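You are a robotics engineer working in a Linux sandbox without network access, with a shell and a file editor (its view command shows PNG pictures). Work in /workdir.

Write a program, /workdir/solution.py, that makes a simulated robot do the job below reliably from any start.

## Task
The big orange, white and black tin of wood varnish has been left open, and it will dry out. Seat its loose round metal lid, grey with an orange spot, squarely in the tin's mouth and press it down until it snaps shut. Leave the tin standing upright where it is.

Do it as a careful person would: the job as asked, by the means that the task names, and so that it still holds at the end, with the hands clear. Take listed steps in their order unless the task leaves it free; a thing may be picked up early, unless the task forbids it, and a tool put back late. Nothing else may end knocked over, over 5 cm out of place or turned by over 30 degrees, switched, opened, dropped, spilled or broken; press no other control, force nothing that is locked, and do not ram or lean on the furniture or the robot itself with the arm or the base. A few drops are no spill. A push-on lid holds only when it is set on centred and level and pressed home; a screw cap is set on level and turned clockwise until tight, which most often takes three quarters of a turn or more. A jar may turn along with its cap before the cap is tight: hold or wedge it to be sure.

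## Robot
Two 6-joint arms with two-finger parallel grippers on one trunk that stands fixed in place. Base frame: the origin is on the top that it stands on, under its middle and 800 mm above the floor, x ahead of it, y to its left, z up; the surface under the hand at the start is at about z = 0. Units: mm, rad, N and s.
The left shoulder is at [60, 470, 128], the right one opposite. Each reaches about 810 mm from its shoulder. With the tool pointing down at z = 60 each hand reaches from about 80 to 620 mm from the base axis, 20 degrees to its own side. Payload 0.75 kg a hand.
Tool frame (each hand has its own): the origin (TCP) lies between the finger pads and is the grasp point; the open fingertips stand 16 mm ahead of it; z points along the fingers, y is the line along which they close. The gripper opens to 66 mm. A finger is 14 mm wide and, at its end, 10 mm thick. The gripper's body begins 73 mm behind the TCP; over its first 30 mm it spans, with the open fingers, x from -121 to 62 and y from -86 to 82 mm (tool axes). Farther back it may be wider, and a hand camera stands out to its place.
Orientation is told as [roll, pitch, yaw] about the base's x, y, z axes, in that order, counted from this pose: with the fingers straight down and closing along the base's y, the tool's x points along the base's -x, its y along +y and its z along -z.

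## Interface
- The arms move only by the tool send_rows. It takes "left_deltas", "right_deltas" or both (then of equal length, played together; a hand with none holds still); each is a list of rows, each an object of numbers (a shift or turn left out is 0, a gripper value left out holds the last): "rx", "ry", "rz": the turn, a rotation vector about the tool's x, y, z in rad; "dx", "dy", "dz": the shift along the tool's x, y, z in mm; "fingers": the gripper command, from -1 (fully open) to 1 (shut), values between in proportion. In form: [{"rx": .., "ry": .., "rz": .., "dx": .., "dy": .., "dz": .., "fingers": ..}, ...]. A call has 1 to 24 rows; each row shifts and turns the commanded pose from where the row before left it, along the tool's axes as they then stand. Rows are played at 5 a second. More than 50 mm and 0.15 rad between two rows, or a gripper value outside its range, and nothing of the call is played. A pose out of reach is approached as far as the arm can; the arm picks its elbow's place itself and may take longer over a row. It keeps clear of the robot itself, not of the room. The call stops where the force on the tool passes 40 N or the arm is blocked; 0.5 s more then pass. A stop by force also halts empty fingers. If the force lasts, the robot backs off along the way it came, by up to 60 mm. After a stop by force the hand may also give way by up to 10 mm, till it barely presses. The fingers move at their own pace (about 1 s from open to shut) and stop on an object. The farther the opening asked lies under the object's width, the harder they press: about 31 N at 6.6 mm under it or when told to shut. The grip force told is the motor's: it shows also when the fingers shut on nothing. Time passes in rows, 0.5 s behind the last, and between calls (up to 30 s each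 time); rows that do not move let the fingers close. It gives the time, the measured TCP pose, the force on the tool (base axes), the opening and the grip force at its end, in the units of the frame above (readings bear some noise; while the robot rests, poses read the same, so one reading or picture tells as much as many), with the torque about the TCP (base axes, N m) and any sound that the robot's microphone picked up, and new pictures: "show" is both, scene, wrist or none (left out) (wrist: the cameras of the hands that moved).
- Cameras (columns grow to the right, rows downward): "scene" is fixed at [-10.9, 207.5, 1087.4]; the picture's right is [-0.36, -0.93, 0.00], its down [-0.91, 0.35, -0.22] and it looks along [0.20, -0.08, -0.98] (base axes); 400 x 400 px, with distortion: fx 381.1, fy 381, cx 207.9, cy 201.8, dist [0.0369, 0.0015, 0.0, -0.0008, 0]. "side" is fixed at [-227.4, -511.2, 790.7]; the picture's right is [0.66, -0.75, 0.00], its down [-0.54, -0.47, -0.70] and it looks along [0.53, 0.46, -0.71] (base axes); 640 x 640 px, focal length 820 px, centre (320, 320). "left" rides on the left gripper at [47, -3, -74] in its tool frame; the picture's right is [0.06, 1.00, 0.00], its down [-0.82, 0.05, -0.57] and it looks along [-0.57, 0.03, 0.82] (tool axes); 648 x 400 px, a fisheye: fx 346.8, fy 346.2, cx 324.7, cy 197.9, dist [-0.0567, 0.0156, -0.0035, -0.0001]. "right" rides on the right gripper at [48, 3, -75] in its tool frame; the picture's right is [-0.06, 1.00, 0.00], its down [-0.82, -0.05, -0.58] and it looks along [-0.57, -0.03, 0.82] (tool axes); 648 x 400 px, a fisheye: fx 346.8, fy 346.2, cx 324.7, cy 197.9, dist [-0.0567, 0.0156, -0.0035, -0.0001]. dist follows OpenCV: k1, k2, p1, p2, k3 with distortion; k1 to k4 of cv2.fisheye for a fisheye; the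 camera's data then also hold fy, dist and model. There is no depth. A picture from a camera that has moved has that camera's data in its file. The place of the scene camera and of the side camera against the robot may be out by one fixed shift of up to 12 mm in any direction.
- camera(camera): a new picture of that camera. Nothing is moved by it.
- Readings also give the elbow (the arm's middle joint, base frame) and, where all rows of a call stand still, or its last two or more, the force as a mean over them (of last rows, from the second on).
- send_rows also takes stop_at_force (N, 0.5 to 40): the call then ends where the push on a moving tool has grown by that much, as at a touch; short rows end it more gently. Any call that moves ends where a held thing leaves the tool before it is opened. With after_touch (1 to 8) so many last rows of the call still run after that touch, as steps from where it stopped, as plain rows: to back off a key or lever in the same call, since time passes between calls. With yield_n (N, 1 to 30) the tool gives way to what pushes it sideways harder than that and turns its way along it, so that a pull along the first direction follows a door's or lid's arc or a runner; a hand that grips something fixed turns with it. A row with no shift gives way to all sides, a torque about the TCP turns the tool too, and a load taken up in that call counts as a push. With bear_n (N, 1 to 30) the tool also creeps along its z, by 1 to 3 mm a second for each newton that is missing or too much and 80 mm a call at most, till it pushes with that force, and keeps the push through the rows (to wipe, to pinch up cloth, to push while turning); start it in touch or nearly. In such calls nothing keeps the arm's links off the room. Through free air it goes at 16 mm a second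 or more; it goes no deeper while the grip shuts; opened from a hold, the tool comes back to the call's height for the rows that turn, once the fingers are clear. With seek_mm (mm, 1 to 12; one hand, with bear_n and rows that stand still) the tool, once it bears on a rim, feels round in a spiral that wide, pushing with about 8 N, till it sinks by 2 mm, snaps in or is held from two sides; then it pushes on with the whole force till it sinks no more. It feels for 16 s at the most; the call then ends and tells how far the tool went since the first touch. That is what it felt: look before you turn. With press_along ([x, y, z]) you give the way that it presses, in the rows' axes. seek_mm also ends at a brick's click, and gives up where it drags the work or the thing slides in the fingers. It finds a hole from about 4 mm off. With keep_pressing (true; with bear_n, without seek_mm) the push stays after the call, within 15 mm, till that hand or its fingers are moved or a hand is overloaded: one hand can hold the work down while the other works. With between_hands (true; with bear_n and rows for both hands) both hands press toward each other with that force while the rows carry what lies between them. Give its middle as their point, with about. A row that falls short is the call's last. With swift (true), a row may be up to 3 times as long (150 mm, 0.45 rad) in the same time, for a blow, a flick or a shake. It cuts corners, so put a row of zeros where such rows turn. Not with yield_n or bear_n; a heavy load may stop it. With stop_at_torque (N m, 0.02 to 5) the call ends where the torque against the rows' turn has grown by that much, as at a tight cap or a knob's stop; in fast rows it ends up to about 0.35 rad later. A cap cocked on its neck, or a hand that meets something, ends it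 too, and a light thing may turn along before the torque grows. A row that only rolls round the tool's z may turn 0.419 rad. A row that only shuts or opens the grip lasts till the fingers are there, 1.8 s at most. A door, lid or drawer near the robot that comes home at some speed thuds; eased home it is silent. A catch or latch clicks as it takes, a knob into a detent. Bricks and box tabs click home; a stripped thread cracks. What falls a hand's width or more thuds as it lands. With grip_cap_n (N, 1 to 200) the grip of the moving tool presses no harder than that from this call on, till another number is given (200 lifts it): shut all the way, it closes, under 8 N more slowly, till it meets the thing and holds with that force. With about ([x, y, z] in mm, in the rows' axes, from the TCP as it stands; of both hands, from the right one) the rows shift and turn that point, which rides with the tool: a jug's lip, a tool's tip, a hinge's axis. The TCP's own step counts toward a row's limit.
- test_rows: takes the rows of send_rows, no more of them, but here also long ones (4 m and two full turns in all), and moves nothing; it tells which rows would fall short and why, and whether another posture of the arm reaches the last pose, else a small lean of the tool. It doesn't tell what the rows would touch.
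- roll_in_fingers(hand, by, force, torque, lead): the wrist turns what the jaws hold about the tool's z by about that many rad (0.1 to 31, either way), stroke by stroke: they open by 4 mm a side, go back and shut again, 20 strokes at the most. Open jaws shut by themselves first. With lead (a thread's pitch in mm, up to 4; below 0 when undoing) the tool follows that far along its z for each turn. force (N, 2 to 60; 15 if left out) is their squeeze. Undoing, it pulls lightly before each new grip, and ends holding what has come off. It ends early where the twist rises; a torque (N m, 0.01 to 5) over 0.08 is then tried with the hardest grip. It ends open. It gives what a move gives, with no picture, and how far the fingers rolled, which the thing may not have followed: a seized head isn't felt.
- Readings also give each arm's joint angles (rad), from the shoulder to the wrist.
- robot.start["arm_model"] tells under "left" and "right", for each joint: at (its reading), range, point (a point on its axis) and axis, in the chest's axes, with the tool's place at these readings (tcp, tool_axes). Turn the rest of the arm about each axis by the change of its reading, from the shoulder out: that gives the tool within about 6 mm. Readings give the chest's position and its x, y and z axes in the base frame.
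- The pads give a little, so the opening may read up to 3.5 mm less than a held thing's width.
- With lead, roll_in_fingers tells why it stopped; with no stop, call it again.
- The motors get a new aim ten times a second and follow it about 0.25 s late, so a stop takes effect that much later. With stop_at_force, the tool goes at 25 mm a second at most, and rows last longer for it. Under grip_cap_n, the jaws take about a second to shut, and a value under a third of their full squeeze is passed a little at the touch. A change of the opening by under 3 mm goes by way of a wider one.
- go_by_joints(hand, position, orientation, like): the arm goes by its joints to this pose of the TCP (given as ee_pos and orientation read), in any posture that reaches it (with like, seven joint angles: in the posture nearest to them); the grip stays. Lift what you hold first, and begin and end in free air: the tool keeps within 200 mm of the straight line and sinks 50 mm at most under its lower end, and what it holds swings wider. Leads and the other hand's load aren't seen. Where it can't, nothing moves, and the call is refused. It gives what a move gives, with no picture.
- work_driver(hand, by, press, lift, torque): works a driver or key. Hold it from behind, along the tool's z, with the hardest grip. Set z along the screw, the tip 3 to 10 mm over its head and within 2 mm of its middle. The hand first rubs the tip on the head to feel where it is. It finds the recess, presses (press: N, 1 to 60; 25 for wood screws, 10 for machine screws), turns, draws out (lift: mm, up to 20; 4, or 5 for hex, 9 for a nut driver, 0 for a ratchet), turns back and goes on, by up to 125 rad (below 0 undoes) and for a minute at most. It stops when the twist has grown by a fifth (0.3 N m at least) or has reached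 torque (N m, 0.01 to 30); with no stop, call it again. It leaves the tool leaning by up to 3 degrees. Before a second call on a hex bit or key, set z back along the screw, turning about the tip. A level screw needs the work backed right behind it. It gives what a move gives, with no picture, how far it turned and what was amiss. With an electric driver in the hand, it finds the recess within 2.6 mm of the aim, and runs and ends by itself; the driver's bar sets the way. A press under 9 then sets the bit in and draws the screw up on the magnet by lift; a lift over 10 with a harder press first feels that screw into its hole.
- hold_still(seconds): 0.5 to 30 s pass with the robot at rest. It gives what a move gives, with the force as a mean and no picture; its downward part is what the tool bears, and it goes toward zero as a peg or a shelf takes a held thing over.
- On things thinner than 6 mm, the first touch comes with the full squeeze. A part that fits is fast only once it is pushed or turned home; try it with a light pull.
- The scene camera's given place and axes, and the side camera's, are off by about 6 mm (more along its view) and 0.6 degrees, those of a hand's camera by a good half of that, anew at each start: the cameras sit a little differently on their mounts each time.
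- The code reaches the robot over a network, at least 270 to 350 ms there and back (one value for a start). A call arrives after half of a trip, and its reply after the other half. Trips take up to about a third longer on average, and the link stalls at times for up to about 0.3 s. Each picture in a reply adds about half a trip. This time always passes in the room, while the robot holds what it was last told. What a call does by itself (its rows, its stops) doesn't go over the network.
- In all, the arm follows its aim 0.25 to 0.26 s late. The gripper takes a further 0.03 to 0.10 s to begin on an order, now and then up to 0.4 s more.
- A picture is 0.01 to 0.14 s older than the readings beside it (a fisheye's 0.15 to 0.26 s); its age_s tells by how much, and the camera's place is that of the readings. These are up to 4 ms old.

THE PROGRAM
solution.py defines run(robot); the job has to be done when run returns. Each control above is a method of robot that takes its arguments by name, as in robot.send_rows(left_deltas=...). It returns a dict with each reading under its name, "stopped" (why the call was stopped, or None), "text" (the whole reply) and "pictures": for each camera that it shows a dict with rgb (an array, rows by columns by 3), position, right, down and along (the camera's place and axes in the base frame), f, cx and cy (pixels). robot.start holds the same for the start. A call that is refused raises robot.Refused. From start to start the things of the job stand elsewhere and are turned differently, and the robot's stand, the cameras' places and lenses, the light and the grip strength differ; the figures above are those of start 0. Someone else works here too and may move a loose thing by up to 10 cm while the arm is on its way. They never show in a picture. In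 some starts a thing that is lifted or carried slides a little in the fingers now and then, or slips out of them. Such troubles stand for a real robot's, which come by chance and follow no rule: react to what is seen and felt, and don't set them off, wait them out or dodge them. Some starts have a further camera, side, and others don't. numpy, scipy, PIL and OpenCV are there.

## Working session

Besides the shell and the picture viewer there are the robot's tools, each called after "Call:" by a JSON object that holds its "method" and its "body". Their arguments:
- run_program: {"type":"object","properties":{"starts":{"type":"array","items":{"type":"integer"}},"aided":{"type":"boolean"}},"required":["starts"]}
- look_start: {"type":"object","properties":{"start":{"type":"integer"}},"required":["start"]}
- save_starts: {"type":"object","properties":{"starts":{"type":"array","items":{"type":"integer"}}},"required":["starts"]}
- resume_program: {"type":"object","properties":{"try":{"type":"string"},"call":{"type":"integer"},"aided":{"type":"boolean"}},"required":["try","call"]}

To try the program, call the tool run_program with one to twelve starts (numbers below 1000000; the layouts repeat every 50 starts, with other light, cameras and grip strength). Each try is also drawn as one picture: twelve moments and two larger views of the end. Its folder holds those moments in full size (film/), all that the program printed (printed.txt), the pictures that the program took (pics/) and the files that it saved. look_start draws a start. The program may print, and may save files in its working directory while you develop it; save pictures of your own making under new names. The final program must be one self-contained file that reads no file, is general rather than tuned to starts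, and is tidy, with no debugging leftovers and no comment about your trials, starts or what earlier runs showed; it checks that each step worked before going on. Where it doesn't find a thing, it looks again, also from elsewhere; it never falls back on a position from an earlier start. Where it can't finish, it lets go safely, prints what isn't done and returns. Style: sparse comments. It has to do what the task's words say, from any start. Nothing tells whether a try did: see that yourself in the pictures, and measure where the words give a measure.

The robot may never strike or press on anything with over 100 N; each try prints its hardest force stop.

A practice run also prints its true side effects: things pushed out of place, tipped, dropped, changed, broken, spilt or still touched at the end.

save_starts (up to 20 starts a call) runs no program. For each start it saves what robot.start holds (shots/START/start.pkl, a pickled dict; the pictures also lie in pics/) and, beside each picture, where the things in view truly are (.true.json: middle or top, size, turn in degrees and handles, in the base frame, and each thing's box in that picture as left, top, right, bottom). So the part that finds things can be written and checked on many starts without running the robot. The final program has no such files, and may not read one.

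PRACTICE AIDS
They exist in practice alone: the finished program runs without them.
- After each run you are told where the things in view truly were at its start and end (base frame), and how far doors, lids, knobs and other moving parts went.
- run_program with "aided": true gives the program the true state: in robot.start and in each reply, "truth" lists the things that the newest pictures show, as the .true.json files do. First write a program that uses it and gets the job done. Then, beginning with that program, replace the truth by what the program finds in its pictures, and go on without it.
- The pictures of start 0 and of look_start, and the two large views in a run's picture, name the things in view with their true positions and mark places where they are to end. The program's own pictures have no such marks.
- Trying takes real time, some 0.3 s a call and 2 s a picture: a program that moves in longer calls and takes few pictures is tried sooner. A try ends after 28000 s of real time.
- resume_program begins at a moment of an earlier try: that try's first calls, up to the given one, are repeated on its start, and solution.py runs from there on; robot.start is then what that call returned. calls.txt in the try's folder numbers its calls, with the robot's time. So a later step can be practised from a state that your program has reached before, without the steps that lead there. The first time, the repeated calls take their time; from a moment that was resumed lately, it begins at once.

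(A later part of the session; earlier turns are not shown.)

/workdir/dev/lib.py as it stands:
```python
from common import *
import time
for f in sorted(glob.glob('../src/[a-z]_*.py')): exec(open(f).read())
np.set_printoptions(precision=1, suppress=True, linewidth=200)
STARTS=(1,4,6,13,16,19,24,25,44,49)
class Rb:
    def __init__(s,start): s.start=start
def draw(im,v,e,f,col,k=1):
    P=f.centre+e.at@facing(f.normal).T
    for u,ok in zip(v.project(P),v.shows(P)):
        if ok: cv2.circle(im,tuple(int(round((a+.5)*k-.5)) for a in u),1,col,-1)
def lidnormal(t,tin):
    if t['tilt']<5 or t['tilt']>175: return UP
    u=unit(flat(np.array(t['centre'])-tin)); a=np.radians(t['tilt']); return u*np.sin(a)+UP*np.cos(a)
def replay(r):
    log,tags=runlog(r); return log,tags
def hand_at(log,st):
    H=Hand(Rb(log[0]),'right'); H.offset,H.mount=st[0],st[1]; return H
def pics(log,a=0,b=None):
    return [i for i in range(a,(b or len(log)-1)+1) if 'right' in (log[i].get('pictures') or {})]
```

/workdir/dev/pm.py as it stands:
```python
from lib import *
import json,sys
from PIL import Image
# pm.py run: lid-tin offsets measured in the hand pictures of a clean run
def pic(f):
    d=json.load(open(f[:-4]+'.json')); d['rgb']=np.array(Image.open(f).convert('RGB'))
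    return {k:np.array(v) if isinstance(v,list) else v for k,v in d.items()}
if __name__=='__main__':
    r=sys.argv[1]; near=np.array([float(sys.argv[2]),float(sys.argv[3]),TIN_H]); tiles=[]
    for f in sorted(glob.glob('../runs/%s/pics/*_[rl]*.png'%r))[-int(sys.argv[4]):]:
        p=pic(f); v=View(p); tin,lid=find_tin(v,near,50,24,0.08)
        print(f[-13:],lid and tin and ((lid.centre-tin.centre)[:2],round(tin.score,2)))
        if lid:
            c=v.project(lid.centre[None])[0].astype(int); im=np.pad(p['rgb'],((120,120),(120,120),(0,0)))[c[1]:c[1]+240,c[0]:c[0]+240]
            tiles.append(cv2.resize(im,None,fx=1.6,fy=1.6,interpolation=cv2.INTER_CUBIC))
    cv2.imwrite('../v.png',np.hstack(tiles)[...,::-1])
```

View /workdir/v.png

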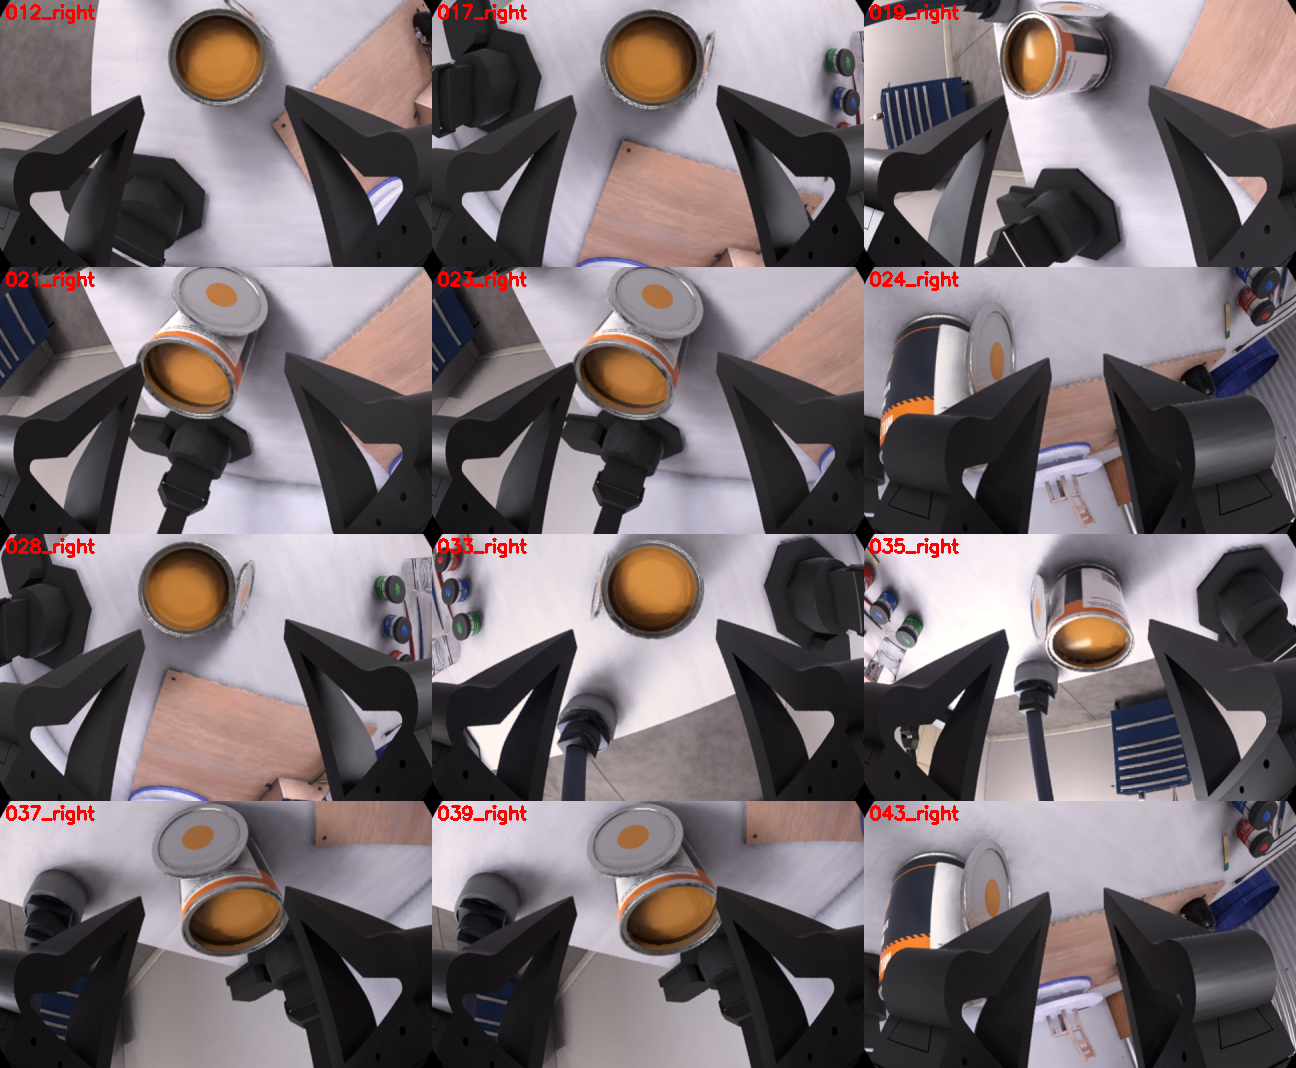

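```bash
cd /workdir/dev; i=0; while read r x y; do echo -n "$r "; rm -f ../v.png; python3 pm.py 054_start$r $x $y 1; cp ../v.png /tmp/t_$i.png; i=$((i+1)); done <<'E'
35108 177 -62
35212 67 -122
35423 131 -90
35535 132 56
35637 143 -40
35848 178 -35
35927 167 -49
36030 139 41
E
rm -f ../v.png; python3 - <<'E'
import cv2,numpy as np
t=[cv2.resize(cv2.imread(f'/tmp/t_{i}.png'),(320,320)) for i in range(8)]
cv2.imwrite('/workdir/v.png',np.vstack([np.hstack(t[:4]),np.hstack(t[4:])]))
E
cd /workdir; python3 - <<'E'
import glob,numpy as np
for d in sorted(glob.glob('runs/05[34]_*')):
    t=[float(l.split()[1]) for l in open(d+'/calls.txt') if l.split() and l.split()[0].isdigit()]
    print(d[-5:],' '.join('%.1f'%x for x in np.diff(t)[-20:]))
E
md5sum solution.py runs/054_start36142/solution.py
```

```text
35108 060_right.png (array([-0.6,  0.8]), np.float64(0.91))
35212 143_right.png (array([-0.4,  0. ]), np.float64(0.9))
35423 107_right.png (array([-0.9,  0.2]), np.float64(0.92))
35535 /125_left.png (array([-0.7,  0.4]), np.float64(0.92))
35637 113_right.png (array([-0.5,  0.4]), np.float64(0.94))
35848 117_right.png (array([-0.6,  1.1]), np.float64(0.94))
35927 098_right.png (array([-0.1,  0.2]), np.float64(0.9))
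36030 /121_left.png (array([-0.7,  0.8]), np.float64(0.91))
33001 4.7 1.2 3.3 3.2 4.3 1.0 1.1 1.0 1.0 1.0 1.2 1.1 1.0 1.0 1.4 2.1 1.1 2.4 6.9 1.4
33105 1.1 1.0 1.1 1.0 1.0 1.0 1.2 1.4 2.1 1.1 2.2 3.6 2.2 1.9 2.8 1.5 1.9 1.5 2.5 6.8
33213 1.0 1.0 1.1 1.1 1.0 1.1 1.0 1.4 2.1 1.1 2.5 3.9 2.3 1.8 3.4 1.2 1.9 1.5 2.5 6.5
33314 1.1 1.0 1.1 1.0 1.1 1.1 1.4 2.1 1.1 2.7 3.4 2.3 1.9 3.5 1.4 1.9 1.5 2.9 6.9 4.3
33420 4.4 1.3 4.7 1.3 2.3 3.4 4.3 1.0 1.1 1.0 1.1 1.0 1.1 1.1 1.0 1.5 2.0 1.1 2.5 5.5
33525 4.4 1.2 4.6 1.3 3.0 3.0 4.2 1.1 1.0 1.0 1.0 1.0 1.0 1.0 1.0 1.4 2.0 1.1 2.5 6.3
33629 3.6 4.3 1.2 1.1 1.1 1.1 1.2 1.1 1.2 1.0 1.1 1.1 1.1 1.2 1.5 2.3 1.2 2.1 6.8 1.1
33743 3.4 4.4 1.0 1.2 1.2 1.0 1.1 1.2 1.1 1.1 1.1 1.2 1.2 1.0 1.6 2.1 1.2 2.1 7.1 1.9
33845 1.1 1.1 1.1 1.1 1.1 1.1 1.4 2.1 1.1 4.2 3.9 2.3 1.9 3.0 1.7 2.0 1.5 2.3 6.9 1.3
33910 1.0 1.0 1.0 1.1 1.0 1.0 1.1 1.4 2.0 1.1 2.3 4.4 2.3 1.8 4.1 1.2 1.8 1.5 3.7 6.8
34033 1.1 1.0 1.1 1.1 1.0 1.1 1.2 1.4 2.1 1.1 2.3 4.2 2.4 1.8 3.9 1.3 1.9 1.5 2.8 6.2
34119 1.0 1.2 1.1 1.1 1.1 1.0 1.1 1.5 2.2 1.1 2.8 3.7 2.4 1.8 4.1 1.3 1.9 1.5 3.0 6.1
35002 1.1 1.0 1.0 1.1 1.0 1.0 1.4 2.1 1.1 2.4 7.1 3.3 2.3 1.8 3.6 1.5 1.8 1.5 2.5 6.4
35108 1.0 1.1 1.1 1.1 1.1 1.1 1.4 2.1 1.2 2.3 3.7 2.3 1.9 2.8 1.3 1.9 1.5 2.7 6.8 1.6
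35212 2.5 5.7 1.2 2.3 1.9 3.5 1.4 1.9 1.5 2.5 3.9 2.4 1.8 3.8 1.4 1.9 1.6 2.6 6.8 1.7
35321 1.0 1.0 1.0 1.0 1.0 1.0 1.0 1.4 2.0 2.7 4.0 2.2 1.8 4.6 1.2 1.8 1.4 2.7 6.6 2.6
35423 1.0 1.0 1.1 1.1 1.0 1.2 1.0 1.5 2.0 1.2 2.4 6.4 2.3 1.8 3.5 1.3 1.8 1.5 4.8 6.0
35535 1.0 1.0 1.3 1.1 1.0 1.1 1.5 2.0 1.2 2.3 3.9 2.3 1.9 3.7 1.3 1.8 1.6 2.5 6.8 1.2
35637 1.0 1.1 1.0 1.1 1.0 1.1 1.4 2.1 1.1 2.1 6.5 4.0 2.5 1.9 3.6 1.5 1.8 1.5 2.3 6.3
35744 1.2 4.7 1.3 2.3 3.2 4.4 1.0 1.1 1.0 1.1 1.0 1.1 1.0 1.1 1.4 2.1 1.1 2.3 6.8 1.0
35848 1.1 1.0 1.0 1.1 1.0 1.0 1.5 2.0 1.1 2.0 5.3 2.4 1.8 3.9 1.4 1.8 1.7 4.0 6.5 1.1
35927 1.1 1.0 1.1 1.1 1.0 1.0 1.5 2.1 1.2 2.2 5.4 2.3 1.8 4.3 1.2 1.9 1.5 4.5 6.3 1.4
36030 1.0 1.1 1.0 1.1 1.0 1.0 1.1 1.5 2.1 1.1 2.3 4.2 2.2 1.8 3.5 1.3 1.8 1.4 2.7 6.3
36142 1.0 1.1 1.0 1.1 1.0 1.1 1.4 2.1 1.0 2.7 4.1 2.3 1.8 4.3 1.2 1.9 1.5 3.1 6.6 5.5
be19e0a82302d8fab6ad115b4f97904a  solution.py
be19e0a82302d8fab6ad115b4f97904a  runs/054_start36142/solution.py
```

View /workdir/runs/054_start35212/film.png

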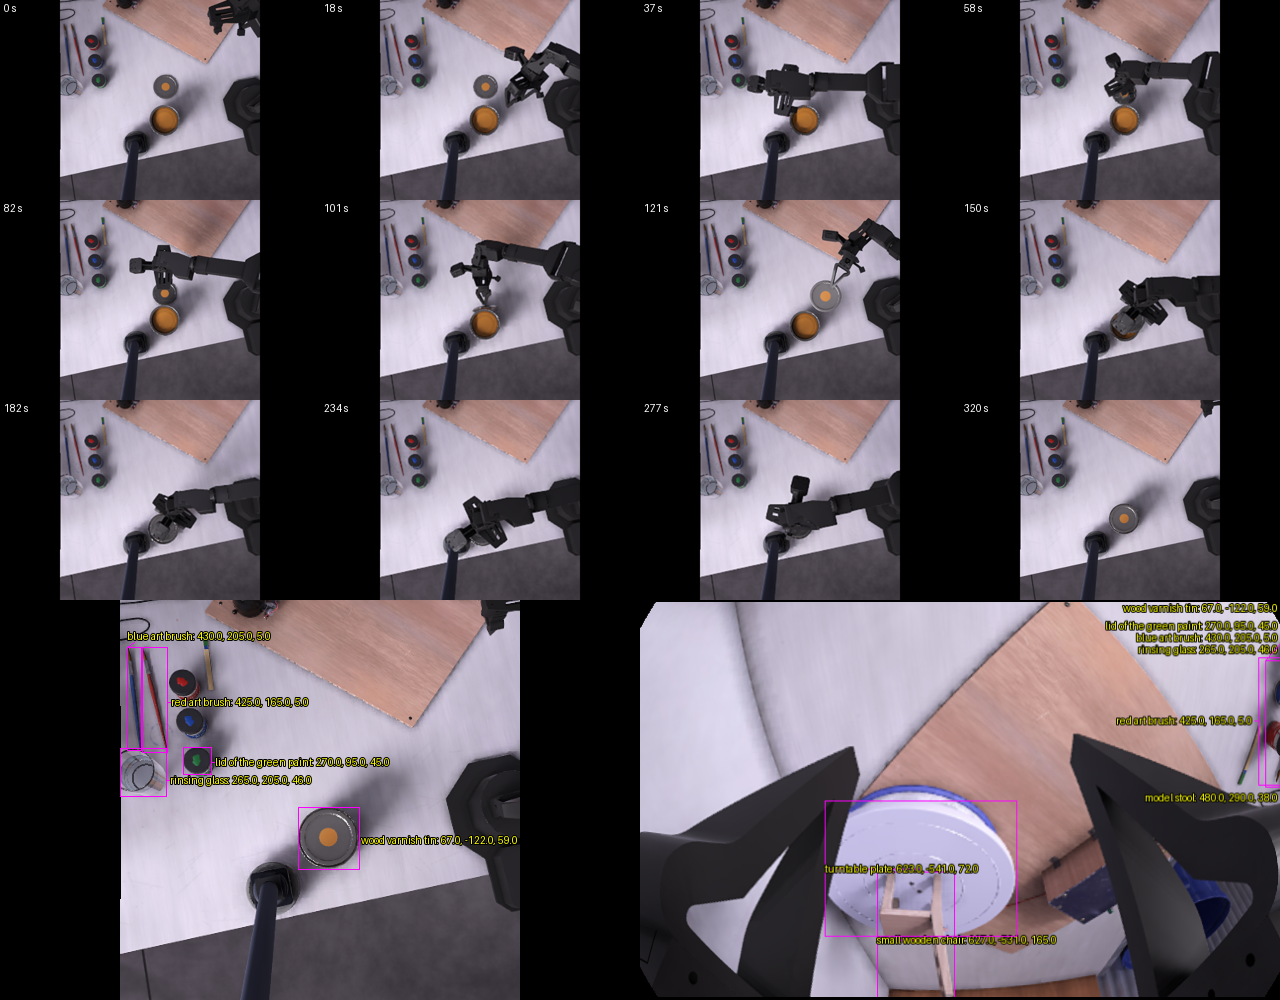

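View /workdir/v.png

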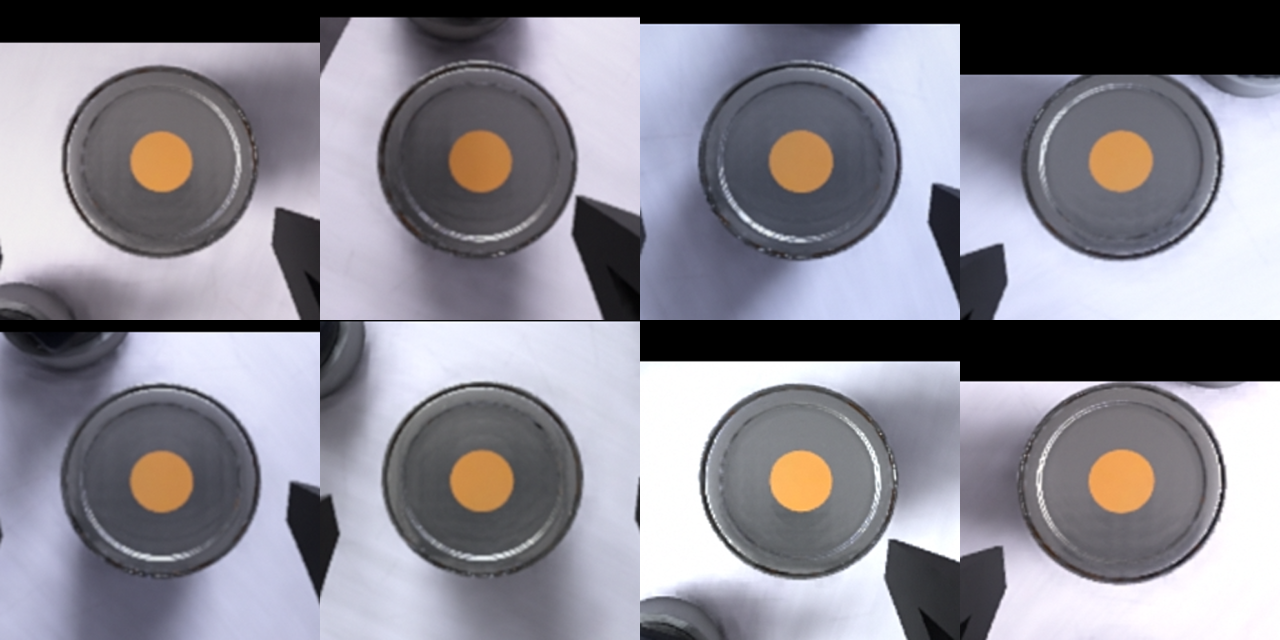

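```bash
cd /workdir; python3 - <<'E'
import numpy as np
t=[float(l.split()[1]) for l in open('runs/054_start35212/calls.txt') if l.split() and l.split()[0].isdigit()]
print(' '.join('%.1f'%x for x in np.diff(t)[-50:]))
E
cmp solution.py final_053.py && echo same
```

```text
4.7 1.4 4.6 6.8 5.1 4.6 1.0 1.1 1.1 1.1 1.1 1.1 1.0 1.1 1.1 1.4 2.2 1.1 2.3 6.7 5.4 2.4 1.8 4.3 1.5 1.9 1.6 2.1 7.2 5.7 2.5 5.7 1.2 2.3 1.9 3.5 1.4 1.9 1.5 2.5 3.9 2.4 1.8 3.8 1.4 1.9 1.6 2.6 6.8 1.7
same
```

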